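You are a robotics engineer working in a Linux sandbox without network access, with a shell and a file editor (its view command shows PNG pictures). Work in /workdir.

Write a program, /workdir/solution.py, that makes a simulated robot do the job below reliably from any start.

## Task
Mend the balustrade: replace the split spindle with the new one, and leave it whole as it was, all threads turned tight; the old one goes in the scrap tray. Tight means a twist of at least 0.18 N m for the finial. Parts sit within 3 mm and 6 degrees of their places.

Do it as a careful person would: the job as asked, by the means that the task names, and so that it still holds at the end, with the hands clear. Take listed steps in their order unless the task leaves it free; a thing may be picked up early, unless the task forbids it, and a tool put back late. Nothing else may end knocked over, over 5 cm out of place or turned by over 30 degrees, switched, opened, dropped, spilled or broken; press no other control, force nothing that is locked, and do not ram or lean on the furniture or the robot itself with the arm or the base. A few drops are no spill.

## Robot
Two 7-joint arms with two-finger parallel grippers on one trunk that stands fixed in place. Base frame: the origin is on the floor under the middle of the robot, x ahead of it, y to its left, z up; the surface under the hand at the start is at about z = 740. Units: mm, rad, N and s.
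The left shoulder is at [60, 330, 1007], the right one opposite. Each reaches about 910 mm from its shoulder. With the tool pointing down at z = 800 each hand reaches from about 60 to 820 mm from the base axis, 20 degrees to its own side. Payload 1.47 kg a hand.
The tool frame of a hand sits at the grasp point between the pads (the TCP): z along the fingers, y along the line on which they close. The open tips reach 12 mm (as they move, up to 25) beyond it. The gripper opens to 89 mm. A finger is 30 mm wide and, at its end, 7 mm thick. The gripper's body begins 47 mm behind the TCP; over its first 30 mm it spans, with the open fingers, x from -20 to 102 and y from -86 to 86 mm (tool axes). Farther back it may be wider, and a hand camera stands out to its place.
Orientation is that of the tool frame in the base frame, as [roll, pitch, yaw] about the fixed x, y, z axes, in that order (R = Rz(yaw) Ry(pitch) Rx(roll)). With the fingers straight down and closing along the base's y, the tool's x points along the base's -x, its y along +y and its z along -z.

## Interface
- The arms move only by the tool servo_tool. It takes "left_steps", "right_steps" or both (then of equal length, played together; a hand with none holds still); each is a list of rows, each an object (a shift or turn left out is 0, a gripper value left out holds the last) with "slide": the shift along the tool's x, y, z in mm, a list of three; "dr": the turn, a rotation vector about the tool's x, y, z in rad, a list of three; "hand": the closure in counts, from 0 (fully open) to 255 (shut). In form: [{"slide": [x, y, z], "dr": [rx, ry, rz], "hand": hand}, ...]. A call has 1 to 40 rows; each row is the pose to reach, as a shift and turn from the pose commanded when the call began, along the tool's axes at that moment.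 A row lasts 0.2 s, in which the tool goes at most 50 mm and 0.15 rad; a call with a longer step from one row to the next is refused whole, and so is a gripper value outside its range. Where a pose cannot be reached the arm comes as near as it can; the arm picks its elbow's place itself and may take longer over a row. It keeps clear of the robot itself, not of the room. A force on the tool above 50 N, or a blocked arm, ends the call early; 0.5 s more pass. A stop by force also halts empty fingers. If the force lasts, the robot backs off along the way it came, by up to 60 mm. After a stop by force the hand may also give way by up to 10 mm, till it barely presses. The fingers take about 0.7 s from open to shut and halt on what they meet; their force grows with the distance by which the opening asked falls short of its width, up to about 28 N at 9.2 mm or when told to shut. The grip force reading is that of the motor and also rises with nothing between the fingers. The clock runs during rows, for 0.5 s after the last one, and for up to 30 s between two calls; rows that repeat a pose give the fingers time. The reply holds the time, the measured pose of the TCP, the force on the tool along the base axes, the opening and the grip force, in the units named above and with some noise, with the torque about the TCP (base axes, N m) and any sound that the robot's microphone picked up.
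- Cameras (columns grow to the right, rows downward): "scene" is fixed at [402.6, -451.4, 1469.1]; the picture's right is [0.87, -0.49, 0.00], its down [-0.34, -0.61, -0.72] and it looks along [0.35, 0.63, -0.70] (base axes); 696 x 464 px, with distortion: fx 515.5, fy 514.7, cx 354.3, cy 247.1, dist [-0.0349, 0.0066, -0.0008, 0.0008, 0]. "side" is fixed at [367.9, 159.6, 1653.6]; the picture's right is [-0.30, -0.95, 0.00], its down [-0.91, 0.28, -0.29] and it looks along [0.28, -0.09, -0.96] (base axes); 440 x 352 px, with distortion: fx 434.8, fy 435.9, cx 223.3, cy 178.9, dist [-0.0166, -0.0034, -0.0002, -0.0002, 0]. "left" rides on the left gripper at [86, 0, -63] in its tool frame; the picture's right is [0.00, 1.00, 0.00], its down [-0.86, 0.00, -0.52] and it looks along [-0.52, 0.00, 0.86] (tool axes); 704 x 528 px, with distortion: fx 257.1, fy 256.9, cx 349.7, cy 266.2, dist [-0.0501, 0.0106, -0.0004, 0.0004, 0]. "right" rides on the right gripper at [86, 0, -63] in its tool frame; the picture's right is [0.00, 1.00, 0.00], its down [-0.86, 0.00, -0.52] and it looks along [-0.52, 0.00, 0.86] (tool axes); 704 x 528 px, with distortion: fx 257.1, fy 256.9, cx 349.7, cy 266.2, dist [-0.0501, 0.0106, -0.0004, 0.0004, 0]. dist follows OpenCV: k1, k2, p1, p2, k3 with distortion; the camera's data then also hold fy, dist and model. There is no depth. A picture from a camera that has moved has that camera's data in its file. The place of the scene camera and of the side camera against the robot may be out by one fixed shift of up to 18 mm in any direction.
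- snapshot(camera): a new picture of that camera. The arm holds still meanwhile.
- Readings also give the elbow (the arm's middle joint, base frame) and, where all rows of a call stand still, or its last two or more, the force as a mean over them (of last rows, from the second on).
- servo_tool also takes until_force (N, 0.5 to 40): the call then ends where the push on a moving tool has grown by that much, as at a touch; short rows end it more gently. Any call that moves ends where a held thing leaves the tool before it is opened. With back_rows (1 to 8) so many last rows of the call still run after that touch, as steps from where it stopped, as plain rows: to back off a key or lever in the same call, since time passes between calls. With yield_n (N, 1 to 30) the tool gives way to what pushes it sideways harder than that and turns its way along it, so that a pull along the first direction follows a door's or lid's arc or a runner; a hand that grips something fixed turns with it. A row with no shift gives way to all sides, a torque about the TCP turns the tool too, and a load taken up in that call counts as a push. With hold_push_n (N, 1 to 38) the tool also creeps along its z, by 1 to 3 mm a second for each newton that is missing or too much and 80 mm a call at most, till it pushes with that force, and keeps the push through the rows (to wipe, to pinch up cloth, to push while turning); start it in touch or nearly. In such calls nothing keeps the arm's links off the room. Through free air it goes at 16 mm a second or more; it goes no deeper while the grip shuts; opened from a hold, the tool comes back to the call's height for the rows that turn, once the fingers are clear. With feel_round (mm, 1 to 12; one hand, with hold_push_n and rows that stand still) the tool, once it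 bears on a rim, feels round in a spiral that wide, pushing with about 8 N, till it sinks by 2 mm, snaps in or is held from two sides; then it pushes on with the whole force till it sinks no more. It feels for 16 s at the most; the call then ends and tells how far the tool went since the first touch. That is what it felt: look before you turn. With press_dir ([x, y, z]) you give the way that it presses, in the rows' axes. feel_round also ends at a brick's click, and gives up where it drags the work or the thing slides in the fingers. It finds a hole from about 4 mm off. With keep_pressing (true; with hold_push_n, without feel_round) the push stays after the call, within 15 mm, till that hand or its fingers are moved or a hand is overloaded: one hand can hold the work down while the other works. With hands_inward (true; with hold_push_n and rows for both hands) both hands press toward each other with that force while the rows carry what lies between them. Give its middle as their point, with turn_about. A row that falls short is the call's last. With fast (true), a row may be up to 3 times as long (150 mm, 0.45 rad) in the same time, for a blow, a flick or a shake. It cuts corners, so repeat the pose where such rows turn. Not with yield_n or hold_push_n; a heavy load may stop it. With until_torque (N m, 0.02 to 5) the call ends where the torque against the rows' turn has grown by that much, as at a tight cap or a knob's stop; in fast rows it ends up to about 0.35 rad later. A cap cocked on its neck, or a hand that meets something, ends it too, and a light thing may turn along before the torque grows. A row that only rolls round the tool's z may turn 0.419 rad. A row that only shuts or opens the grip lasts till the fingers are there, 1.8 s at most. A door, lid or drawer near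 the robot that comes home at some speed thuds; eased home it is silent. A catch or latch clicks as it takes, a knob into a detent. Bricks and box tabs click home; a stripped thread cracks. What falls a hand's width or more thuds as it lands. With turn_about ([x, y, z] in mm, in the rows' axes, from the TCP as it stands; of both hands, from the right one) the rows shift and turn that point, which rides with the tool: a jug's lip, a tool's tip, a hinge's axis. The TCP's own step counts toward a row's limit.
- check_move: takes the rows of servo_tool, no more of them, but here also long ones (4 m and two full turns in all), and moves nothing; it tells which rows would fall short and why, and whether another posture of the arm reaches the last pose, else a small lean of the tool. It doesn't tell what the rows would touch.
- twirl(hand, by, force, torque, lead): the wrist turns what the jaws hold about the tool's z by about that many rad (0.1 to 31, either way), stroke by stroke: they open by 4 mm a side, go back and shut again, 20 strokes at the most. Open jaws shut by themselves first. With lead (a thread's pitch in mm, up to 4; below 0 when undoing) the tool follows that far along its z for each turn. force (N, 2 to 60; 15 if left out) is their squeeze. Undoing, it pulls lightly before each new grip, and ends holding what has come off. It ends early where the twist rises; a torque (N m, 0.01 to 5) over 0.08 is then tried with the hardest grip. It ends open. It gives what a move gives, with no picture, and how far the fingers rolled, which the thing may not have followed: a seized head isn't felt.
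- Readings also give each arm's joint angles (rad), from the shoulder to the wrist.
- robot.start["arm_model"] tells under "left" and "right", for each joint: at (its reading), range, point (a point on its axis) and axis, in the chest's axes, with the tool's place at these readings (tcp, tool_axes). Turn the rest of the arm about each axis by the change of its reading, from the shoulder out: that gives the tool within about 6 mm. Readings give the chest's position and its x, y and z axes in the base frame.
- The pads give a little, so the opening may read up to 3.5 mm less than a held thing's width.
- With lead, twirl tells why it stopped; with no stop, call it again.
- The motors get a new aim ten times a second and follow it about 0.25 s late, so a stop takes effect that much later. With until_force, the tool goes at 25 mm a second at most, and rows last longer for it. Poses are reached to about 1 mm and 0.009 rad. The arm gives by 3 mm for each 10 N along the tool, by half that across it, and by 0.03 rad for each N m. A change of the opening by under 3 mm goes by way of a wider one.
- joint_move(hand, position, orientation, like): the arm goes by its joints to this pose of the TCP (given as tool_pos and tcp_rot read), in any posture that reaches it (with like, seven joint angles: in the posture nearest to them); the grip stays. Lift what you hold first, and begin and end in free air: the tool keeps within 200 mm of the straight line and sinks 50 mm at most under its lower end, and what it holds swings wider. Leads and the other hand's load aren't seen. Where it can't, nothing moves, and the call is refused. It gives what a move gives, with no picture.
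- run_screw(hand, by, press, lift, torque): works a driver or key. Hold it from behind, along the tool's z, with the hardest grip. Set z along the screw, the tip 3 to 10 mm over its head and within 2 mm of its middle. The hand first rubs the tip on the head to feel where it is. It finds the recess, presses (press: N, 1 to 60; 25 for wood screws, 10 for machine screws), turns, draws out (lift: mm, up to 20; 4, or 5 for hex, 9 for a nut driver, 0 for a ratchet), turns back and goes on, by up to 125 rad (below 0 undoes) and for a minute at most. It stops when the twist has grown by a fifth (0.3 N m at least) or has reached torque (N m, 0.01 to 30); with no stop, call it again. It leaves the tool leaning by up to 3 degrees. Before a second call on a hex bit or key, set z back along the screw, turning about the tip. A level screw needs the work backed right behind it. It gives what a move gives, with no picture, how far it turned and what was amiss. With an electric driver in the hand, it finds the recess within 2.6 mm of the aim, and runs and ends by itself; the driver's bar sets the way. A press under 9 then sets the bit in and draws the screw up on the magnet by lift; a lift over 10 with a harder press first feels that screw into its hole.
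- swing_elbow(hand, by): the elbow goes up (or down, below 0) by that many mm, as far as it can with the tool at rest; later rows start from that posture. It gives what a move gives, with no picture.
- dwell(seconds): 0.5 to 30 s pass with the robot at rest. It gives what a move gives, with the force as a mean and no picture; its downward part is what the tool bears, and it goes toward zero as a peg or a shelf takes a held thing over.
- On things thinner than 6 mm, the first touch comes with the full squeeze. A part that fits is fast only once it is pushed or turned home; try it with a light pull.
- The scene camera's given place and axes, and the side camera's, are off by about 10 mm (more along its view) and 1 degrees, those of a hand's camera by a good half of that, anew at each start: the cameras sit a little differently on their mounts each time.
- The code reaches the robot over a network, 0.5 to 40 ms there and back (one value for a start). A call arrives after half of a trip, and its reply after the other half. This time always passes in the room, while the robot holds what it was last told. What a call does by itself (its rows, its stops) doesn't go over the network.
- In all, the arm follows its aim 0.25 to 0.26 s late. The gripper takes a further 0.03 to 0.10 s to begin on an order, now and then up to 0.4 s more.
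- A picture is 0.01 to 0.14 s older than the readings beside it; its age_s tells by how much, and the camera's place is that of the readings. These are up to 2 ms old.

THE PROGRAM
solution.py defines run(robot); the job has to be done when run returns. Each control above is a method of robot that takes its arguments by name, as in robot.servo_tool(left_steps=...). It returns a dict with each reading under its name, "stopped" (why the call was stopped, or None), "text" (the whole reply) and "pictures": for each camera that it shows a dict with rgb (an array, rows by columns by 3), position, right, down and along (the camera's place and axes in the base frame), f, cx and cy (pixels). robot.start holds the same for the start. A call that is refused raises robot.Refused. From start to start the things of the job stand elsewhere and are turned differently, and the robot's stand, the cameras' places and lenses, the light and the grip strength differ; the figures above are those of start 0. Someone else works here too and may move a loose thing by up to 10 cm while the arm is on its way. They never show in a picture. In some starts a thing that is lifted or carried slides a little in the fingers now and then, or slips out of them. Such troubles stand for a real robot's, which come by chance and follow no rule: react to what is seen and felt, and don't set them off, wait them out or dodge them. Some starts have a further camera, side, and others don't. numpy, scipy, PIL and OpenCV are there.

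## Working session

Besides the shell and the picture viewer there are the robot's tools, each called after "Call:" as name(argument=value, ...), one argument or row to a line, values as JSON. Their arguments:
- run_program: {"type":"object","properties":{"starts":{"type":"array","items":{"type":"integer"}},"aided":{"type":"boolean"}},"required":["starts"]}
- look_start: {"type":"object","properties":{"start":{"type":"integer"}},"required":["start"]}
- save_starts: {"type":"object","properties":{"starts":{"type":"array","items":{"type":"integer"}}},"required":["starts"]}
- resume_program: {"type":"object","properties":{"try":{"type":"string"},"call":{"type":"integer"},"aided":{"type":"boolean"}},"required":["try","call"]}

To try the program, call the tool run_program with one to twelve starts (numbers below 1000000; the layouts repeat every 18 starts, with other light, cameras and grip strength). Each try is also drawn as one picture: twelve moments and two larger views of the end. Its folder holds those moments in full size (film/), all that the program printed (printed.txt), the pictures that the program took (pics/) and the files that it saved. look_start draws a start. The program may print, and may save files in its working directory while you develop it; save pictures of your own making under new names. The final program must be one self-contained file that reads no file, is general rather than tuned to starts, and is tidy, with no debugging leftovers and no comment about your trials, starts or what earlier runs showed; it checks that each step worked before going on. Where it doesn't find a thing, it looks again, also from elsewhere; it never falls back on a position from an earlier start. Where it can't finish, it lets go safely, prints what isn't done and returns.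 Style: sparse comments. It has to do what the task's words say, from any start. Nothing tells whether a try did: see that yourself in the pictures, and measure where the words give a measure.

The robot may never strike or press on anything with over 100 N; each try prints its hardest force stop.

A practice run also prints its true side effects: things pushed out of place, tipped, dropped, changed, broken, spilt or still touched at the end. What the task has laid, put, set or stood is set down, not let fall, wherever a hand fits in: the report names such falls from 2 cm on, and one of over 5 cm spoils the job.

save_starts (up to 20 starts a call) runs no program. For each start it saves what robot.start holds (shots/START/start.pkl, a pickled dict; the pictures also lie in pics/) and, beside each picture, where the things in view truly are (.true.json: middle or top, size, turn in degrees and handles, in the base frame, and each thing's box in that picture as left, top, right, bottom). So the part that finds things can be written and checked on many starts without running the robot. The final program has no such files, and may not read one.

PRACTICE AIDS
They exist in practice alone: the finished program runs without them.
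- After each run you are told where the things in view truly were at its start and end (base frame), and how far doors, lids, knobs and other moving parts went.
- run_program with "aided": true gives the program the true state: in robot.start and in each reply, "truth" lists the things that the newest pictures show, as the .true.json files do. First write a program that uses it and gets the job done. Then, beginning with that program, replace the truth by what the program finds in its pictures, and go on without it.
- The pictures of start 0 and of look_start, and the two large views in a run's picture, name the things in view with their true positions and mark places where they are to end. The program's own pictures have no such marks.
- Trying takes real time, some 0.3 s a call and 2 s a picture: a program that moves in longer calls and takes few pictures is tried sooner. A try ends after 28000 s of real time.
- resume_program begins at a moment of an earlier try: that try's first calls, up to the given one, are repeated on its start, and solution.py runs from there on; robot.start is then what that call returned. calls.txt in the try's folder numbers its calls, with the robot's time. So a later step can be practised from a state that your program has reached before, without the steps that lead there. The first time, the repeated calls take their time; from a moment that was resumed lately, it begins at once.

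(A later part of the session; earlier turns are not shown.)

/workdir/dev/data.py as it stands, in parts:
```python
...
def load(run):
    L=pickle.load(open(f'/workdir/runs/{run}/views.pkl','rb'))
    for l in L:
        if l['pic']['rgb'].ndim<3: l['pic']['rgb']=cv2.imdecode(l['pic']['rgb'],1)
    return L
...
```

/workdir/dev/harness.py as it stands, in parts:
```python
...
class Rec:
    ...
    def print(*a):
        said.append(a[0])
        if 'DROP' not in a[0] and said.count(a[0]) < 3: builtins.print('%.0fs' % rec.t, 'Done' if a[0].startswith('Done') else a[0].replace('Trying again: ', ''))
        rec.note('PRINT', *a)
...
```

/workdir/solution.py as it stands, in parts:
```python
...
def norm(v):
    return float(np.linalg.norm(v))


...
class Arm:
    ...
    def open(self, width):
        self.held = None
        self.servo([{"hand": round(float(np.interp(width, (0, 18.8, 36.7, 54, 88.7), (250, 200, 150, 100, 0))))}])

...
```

View /workdir/runs/032_start207/film.png

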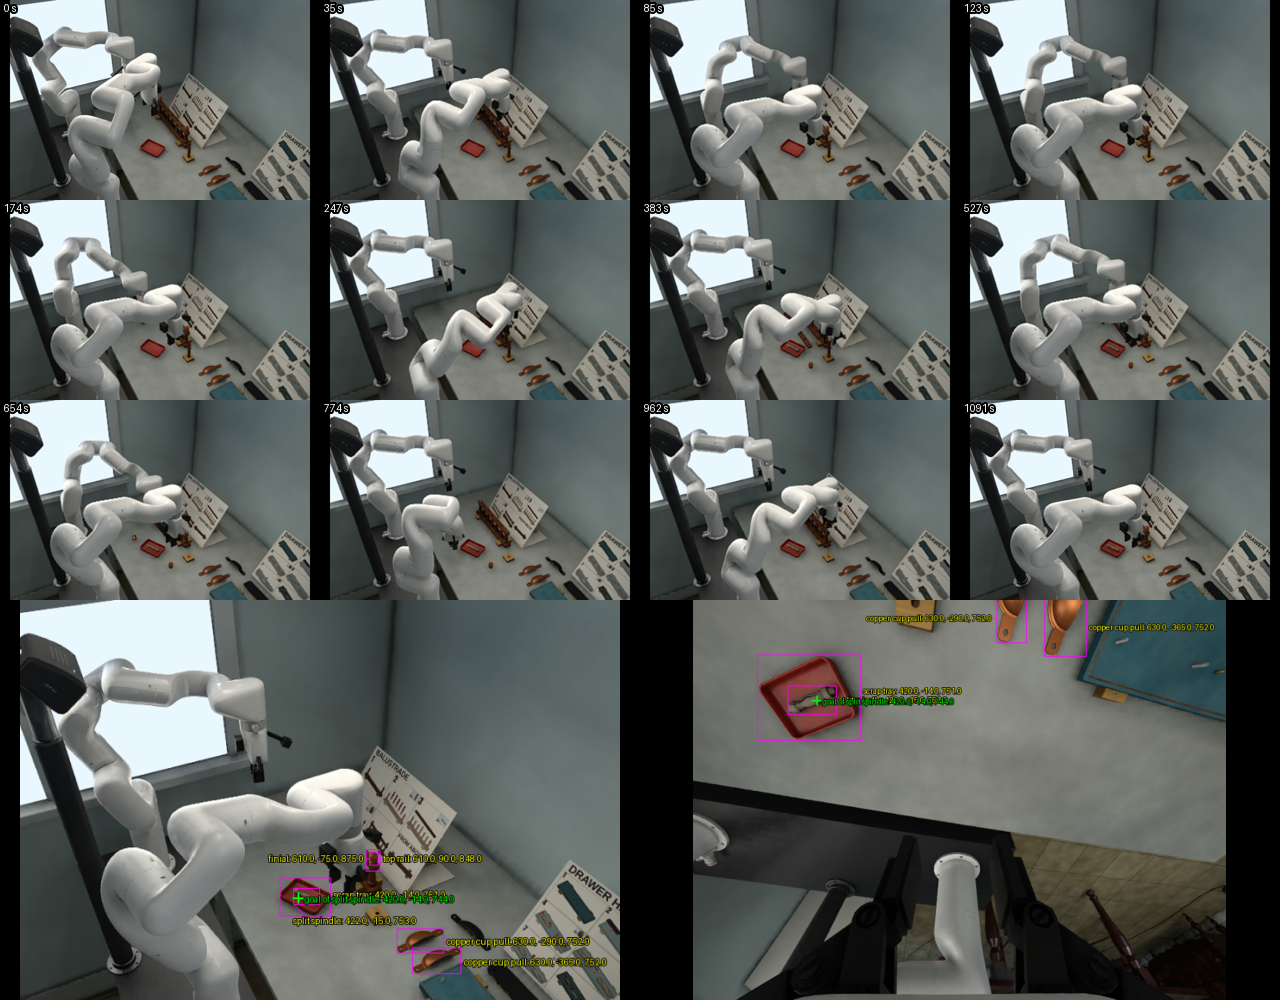

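Call:
run_program(
  starts=[212,213,214,215,216,217],
)

```text
start 212: the program ran to its end; ended at 740 s after 469 calls; force stops 0; side effects: none; picture: runs/033_start212/film.png
truly, at the start (base frame, mm): spindle middle [610.0, 200.0, 805.0], turned -90.0 degrees; spindle middle [610.0, 145.0, 805.0], turned -90.0 degrees; spindle middle [610.0, 90.0, 805.0], turned -90.0 degrees; spindle middle [570.0, -172.0, 793.0], turned -90.0 degrees; spindle middle [610.0, -20.0, 805.0], turned -90.0 degrees; top rail middle [610.0, 90.0, 848.0], turned -90.0 degrees; finial middle [610.0, 255.0, 875.0], turned -90.0 degrees; finial middle [610.0, -75.0, 875.0], turned -90.0 degrees; split spindle middle [610.0, 35.0, 805.0], turned -90.0 degrees; scrap tray top [407.0, 58.0, 744.0], turned 14.0 degrees; scrap tray middle [407.0, 58.0, 751.0], turned 14.0 degrees
truly, at the end (base frame, mm): spindle middle [610.0, 200.0, 805.0], turned -90.0 degrees; spindle middle [610.0, 145.0, 805.0], turned -90.0 degrees; spindle middle [610.0, 90.0, 805.0], turned -90.0 degrees; spindle middle [610.0, 35.0, 805.0], turned -89.0 degrees; spindle middle [610.0, -20.0, 805.0], turned -90.0 degrees; top rail middle [610.0, 90.0, 848.0], turned -90.0 degrees; finial middle [610.0, 255.0, 875.0], turned -97.0 degrees; finial middle [610.0, -75.0, 875.0], turned -88.0 degrees; split spindle middle [411.0, 60.0, 753.0], turned -165.0 degrees; scrap tray top [407.0, 58.0, 744.0], turned 14.0 degrees; scrap tray middle [407.0, 58.0, 751.0], turned 14.0 degrees; copper cup pull middle [630.0, -290.0, 752.0], turned 0.0 degrees; copper cup pull middle [630.0, -365.0, 752.0], turned 0.0 degrees; leaflet middle [793.0, 227.0, 873.0], turned -104.0 degrees
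Done: the balustrade is whole, both finials are tight and the split spindle is in the tray.

start 213: the program ran to its end; ended at 799 s after 511 calls; force stops 0; side effects: none; picture: runs/033_start213/film.png
truly, at the start (base frame, mm): spindle middle [610.0, 200.0, 805.0], turned -90.0 degrees; spindle middle [610.0, 145.0, 805.0], turned -90.0 degrees; spindle middle [610.0, 90.0, 805.0], turned -90.0 degrees; spindle middle [570.0, -172.0, 793.0], turned -90.0 degrees; spindle middle [610.0, -20.0, 805.0], turned -90.0 degrees; top rail middle [610.0, 90.0, 848.0], turned -90.0 degrees; finial middle [610.0, 255.0, 875.0], turned -90.0 degrees; finial middle [610.0, -75.0, 875.0], turned -90.0 degrees; split spindle middle [610.0, 35.0, 805.0], turned -90.0 degrees; scrap tray top [686.0, -148.0, 744.0], turned -59.0 degrees; copper cup pull middle [630.0, -290.0, 752.0], turned 0.0 degrees; scrap tray middle [686.0, -148.0, 751.0], turned -59.0 degrees; copper cup pull middle [630.0, -365.0, 752.0], turned 0.0 degrees
truly, at the end (base frame, mm): spindle middle [610.0, 200.0, 805.0], turned -90.0 degrees; spindle middle [610.0, 145.0, 805.0], turned -90.0 degrees; spindle middle [610.0, 90.0, 805.0], turned -90.0 degrees; spindle middle [610.0, 35.0, 805.0], turned -91.0 degrees; spindle middle [610.0, -20.0, 805.0], turned -90.0 degrees; top rail middle [610.0, 90.0, 848.0], turned -90.0 degrees; finial middle [610.0, 255.0, 875.0], turned -111.0 degrees; finial middle [610.0, -75.0, 875.0], turned -90.0 degrees; split spindle middle [681.0, -144.0, 753.0], turned 136.0 degrees; scrap tray top [686.0, -148.0, 744.0], turned -59.0 degrees; copper cup pull middle [630.0, -290.0, 752.0], turned 0.0 degrees; copper cup pull middle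 [630.0, -365.0, 752.0], turned 0.0 degrees; scrap tray middle [686.0, -148.0, 751.0], turned -59.0 degrees
Done: the balustrade is whole, both finials are tight and the split spindle is in the tray.

start 214: the program ran to its end; ended at 790 s after 488 calls; force stops 0; side effects: none; picture: runs/033_start214/film.png
truly, at the start (base frame, mm): spindle middle [610.0, 200.0, 805.0], turned -90.0 degrees; spindle middle [610.0, 145.0, 805.0], turned -90.0 degrees; spindle middle [610.0, 90.0, 805.0], turned -90.0 degrees; spindle middle [570.0, -172.0, 793.0], turned -90.0 degrees; spindle middle [610.0, -20.0, 805.0], turned -90.0 degrees; top rail middle [610.0, 90.0, 848.0], turned -90.0 degrees; finial middle [610.0, 255.0, 875.0], turned -90.0 degrees; finial middle [610.0, -75.0, 875.0], turned -90.0 degrees; split spindle middle [610.0, 35.0, 805.0], turned -90.0 degrees; scrap tray top [677.0, -153.0, 744.0], turned -75.0 degrees; copper cup pull middle [630.0, -290.0, 752.0], turned 0.0 degrees; scrap tray middle [677.0, -153.0, 751.0], turned -75.0 degrees; copper cup pull middle [630.0, -365.0, 752.0], turned 0.0 degrees
truly, at the end (base frame, mm): spindle middle [610.0, 200.0, 805.0], turned -90.0 degrees; spindle middle [610.0, 145.0, 805.0], turned -90.0 degrees; spindle middle [610.0, 90.0, 805.0], turned -90.0 degrees; spindle middle [610.0, 35.0, 805.0], turned -90.0 degrees; spindle middle [610.0, -20.0, 805.0], turned -90.0 degrees; top rail middle [610.0, 90.0, 848.0], turned -90.0 degrees; finial middle [610.0, 255.0, 875.0], turned -96.0 degrees; finial middle [610.0, -75.0, 875.0], turned -86.0 degrees; split spindle middle [679.0, -158.0, 753.0], turned 134.0 degrees; scrap tray top [677.0, -153.0, 744.0], turned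 -75.0 degrees; copper cup pull middle [630.0, -290.0, 752.0], turned 0.0 degrees; copper cup pull middle [630.0, -365.0, 752.0], turned 0.0 degrees; scrap tray middle [677.0, -153.0, 751.0], turned -75.0 degrees
Done: the balustrade is whole, both finials are tight and the split spindle is in the tray.

start 215: the program ran to its end; ended at 833 s after 514 calls; force stops 0; side effects: none; picture: runs/033_start215/film.png
truly, at the start (base frame, mm): spindle middle [610.0, 250.0, 805.0], turned -90.0 degrees; spindle middle [610.0, 195.0, 805.0], turned -90.0 degrees; spindle middle [610.0, 140.0, 805.0], turned -90.0 degrees; spindle middle [570.0, -122.0, 793.0], turned -90.0 degrees; spindle middle [610.0, 30.0, 805.0], turned -90.0 degrees; top rail middle [610.0, 140.0, 848.0], turned -90.0 degrees; finial middle [610.0, 305.0, 875.0], turned -90.0 degrees; finial middle [610.0, -25.0, 875.0], turned -90.0 degrees; split spindle middle [610.0, 85.0, 805.0], turned -90.0 degrees; scrap tray top [801.0, -107.0, 744.0], turned -77.0 degrees; leaflet middle [816.0, 194.0, 873.0], turned -100.0 degrees
truly, at the end (base frame, mm): spindle middle [610.0, 250.0, 805.0], turned -90.0 degrees; spindle middle [610.0, 195.0, 805.0], turned -90.0 degrees; spindle middle [610.0, 140.0, 805.0], turned -90.0 degrees; spindle middle [610.0, 85.0, 805.0], turned -89.0 degrees; spindle middle [610.0, 30.0, 805.0], turned -90.0 degrees; top rail middle [610.0, 140.0, 848.0], turned -90.0 degrees; finial middle [610.0, 305.0, 875.0], turned -6.0 degrees; finial middle [610.0, -25.0, 875.0], turned -81.0 degrees; split spindle middle [799.0, -112.0, 753.0], turned 103.0 degrees; scrap tray top [801.0, -107.0, 744.0], turned -77.0 degrees; copper cup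 pull middle [630.0, -240.0, 752.0], turned 0.0 degrees; copper cup pull middle [630.0, -315.0, 752.0], turned 0.0 degrees
Trying again: the finial left the fingers.
Done: the balustrade is whole, both finials are tight and the split spindle is in the tray.

start 216: the program ran to its end; ended at 785 s after 511 calls; force stops 0; side effects: none; picture: runs/033_start216/film.png
truly, at the start (base frame, mm): spindle middle [610.0, 200.0, 805.0], turned -90.0 degrees; spindle middle [610.0, 145.0, 805.0], turned -90.0 degrees; spindle middle [610.0, 90.0, 805.0], turned -90.0 degrees; spindle middle [570.0, -172.0, 793.0], turned -90.0 degrees; spindle middle [610.0, -20.0, 805.0], turned -90.0 degrees; top rail middle [610.0, 90.0, 848.0], turned -90.0 degrees; finial middle [610.0, 255.0, 875.0], turned -90.0 degrees; finial middle [610.0, -75.0, 875.0], turned -90.0 degrees; split spindle middle [610.0, 35.0, 805.0], turned -90.0 degrees; scrap tray top [698.0, 80.0, 744.0], turned 4.0 degrees
truly, at the end (base frame, mm): spindle middle [610.0, 200.0, 805.0], turned -90.0 degrees; spindle middle [610.0, 145.0, 805.0], turned -90.0 degrees; spindle middle [610.0, 90.0, 805.0], turned -90.0 degrees; spindle middle [610.0, 35.0, 805.0], turned -91.0 degrees; spindle middle [610.0, -20.0, 805.0], turned -90.0 degrees; top rail middle [610.0, 89.0, 848.0], turned -90.0 degrees; finial middle [610.0, 255.0, 875.0], turned -95.0 degrees; finial middle [610.0, -75.0, 875.0], turned -86.0 degrees; split spindle middle [692.0, 80.0, 753.0], turned 169.0 degrees; scrap tray top [698.0, 80.0, 744.0], turned 4.0 degrees; copper cup pull middle [630.0, -290.0, 752.0], turned 0.0 degrees; copper cup pull middle [630.0, -365.0, 752.0], turned 0.0 degrees
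Done: the balustrade is whole, both finials are tight and the split spindle is in the tray.

start 217: the program ran to its end; ended at 900 s after 561 calls; force stops 0; side effects: none; picture: runs/033_start217/film.png
truly, at the start (base frame, mm): spindle middle [660.0, 200.0, 805.0], turned -90.0 degrees; spindle middle [660.0, 145.0, 805.0], turned -90.0 degrees; spindle middle [660.0, 90.0, 805.0], turned -90.0 degrees; spindle middle [620.0, -172.0, 793.0], turned -90.0 degrees; spindle middle [660.0, -20.0, 805.0], turned -90.0 degrees; top rail middle [660.0, 90.0, 848.0], turned -90.0 degrees; finial middle [660.0, 255.0, 875.0], turned -90.0 degrees; finial middle [660.0, -75.0, 875.0], turned -90.0 degrees; split spindle middle [660.0, 35.0, 805.0], turned -90.0 degrees; scrap tray top [828.0, -165.0, 744.0], turned -153.0 degrees; copper cup pull middle [680.0, -290.0, 752.0], turned 0.0 degrees; copper cup pull middle [680.0, -365.0, 752.0], turned 0.0 degrees
truly, at the end (base frame, mm): spindle middle [660.0, 200.0, 805.0], turned -90.0 degrees; spindle middle [660.0, 145.0, 805.0], turned -90.0 degrees; spindle middle [660.0, 90.0, 805.0], turned -90.0 degrees; spindle middle [660.0, 35.0, 805.0], turned -75.0 degrees; spindle middle [660.0, -20.0, 805.0], turned -90.0 degrees; top rail middle [660.0, 89.0, 848.0], turned -90.0 degrees; finial middle [660.0, 255.0, 875.0], turned -104.0 degrees; finial middle [660.0, -75.0, 875.0], turned -86.0 degrees; split spindle middle [815.0, -157.0, 753.0], turned 57.0 degrees; scrap tray top [828.0, -165.0, 744.0], turned -153.0 degrees; copper cup pull middle [680.0, -290.0, 752.0], turned 0.0 degrees; copper cup pull middle [680.0, -365.0, 752.0], turned 0.0 degrees
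Trying again: the finial left the fingers.
Trying again: the finial left the fingers.
Done: the balustrade is whole, both finials are tight and the split spindle is in the tray.
```

```bash
cd /workdir; cmp solution.py dev/keep/run032_clean.py && echo same; python3 - <<'E'
import glob,json,cv2,numpy as np,os
CS={1:(660,90),3:(660,190),4:(610,140),17:(610,140),10:(660,140)}
T=[]
for d in sorted(glob.glob('runs/03[23]_start*')):
    n=int(d.split('start')[1]); c=np.array([*CS.get(n%18,(610,90)),820.])
    best=None
    for f in sorted(glob.glob(d+'/pics/*.png'),key=lambda f:int(os.path.basename(f).split('_')[0]))[-8:]:
        j=json.load(open(f[:-4]+'.json')); v=c-np.array(j['position'])
        if j['position'][2]<1015: continue
        s=v@j['along']/np.linalg.norm(v)
        if s>0.8:
            P=[c+(0,y,z)-j['position'] for y in (-195,195) for z in (-80,80)]
            uv=np.array([[p@j['right'],p@j['down']]/(p@j['along'])*j['f']+(j['cx'],j['cy']) for p in P])
            best=(f,uv)
    im=cv2.imread(best[0]); lo=np.maximum(best[1].min(0)-12,0).astype(int); hi=(best[1].max(0)+12).astype(int)
    im=im[lo[1]:hi[1],lo[0]:hi[0]]; im=cv2.resize(cv2.convertScaleAbs(im,alpha=135/im.mean()),(256,170))
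    cv2.putText(im,str(n),(3,16),0,.55,(0,255,255),2); T.append(im)
cv2.imwrite('v/a.png',np.vstack([np.hstack(T[i:i+6]) for i in (0,6,12)]))
E
```

```text
sameTraceback (most recent call last):
  File "<stdin>", line 15, in <module>
TypeError: 'NoneType' object is not subscriptable
```

View /workdir/v/a.png

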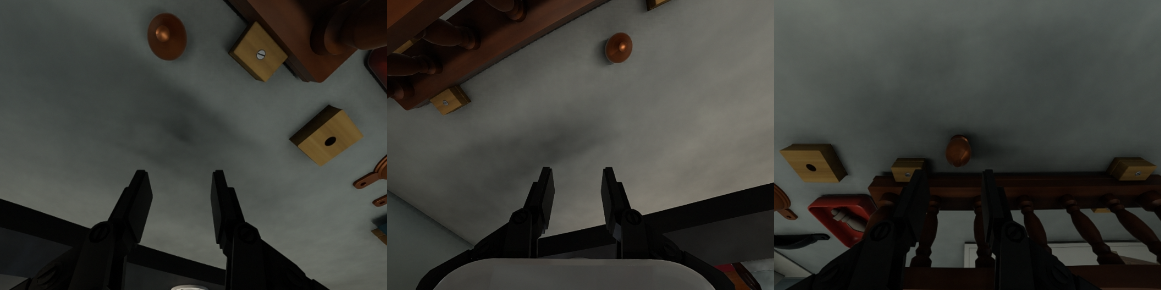

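```bash
cd /workdir && ls runs/032_start200/pics | tail -6 | tr '\n' ' '; ls runs/032_start200/pics | wc -l; grep -c snapshot runs/032_start200/calls.txt; python3 - <<'E'
import glob,json,os
for f in sorted(glob.glob('/workdir/runs/032_start200/pics/*.png'),key=lambda f:int(os.path.basename(f).split('_')[0]))[-6:]:
    j=json.load(open(f[:-4]+'.json')); print(os.path.basename(f),j['position'],j['along'])
E
```

```text
538_right.json 538_right.png 539_right.json 539_right.png 545_left.json 545_left.png 104
48
532_right.png [559.1, -3.0, 1010.7] [0.301, -0.421, -0.8557]
535_right.png [464.9, 58.6, 1035.9] [0.154, -0.4922, -0.8567]
536_right.png [464.6, 58.8, 1036.0] [0.1538, -0.492, -0.8568]
538_right.png [669.6, -164.6, 921.3] [-0.1015, -0.5102, -0.854]
539_right.png [669.6, -164.5, 921.4] [-0.1011, -0.5105, -0.8539]
545_left.png [493.4, 114.4, 1031.2] [-0.0239, 0.5173, -0.8555]
```

```bash
cd /workdir && python3 - <<'E'
import glob,json,cv2,numpy as np,os
CS={1:(660,90),3:(660,190),4:(610,140),17:(610,140),10:(660,140)}
T=[]
for d in sorted(glob.glob('runs/03[23]_start*')):
    n=int(d.split('start')[1]); c=np.array([*CS.get(n%18,(610,90)),820.])
    for f in sorted(glob.glob(d+'/pics/*.png'),key=lambda f:-int(os.path.basename(f).split('_')[0])):
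        j=json.load(open(f[:-4]+'.json'))
        if j['position'][2]>1015 and j['position'][0]<c[0]-90: break
    y,z=np.meshgrid(np.linspace(225,-225,250),np.linspace(110,-110,122))
    P=c+np.stack([0*y,y,z],-1)-j['position']; w=P@j['along']
    im=cv2.remap(cv2.imread(f),(P@j['right']/w*j['f']+j['cx']).astype('f4'),(P@j['down']/w*j['f']+j['cy']).astype('f4'),cv2.INTER_LINEAR)
    im=cv2.convertScaleAbs(im,alpha=125/im.mean()); cv2.putText(im,str(n),(105,14),0,.5,(0,0,255),2); T.append(im)
cv2.imwrite('v/ends.png',np.vstack([np.hstack(T[i:i+6]) for i in (0,6,12)]))
E
```

```text
(no output)
```

View /workdir/v/ends.png

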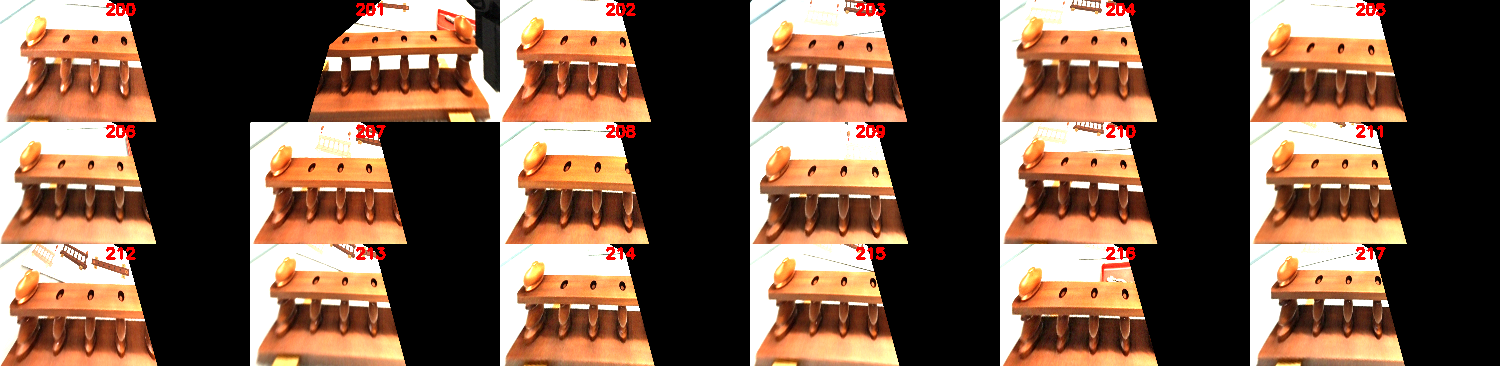

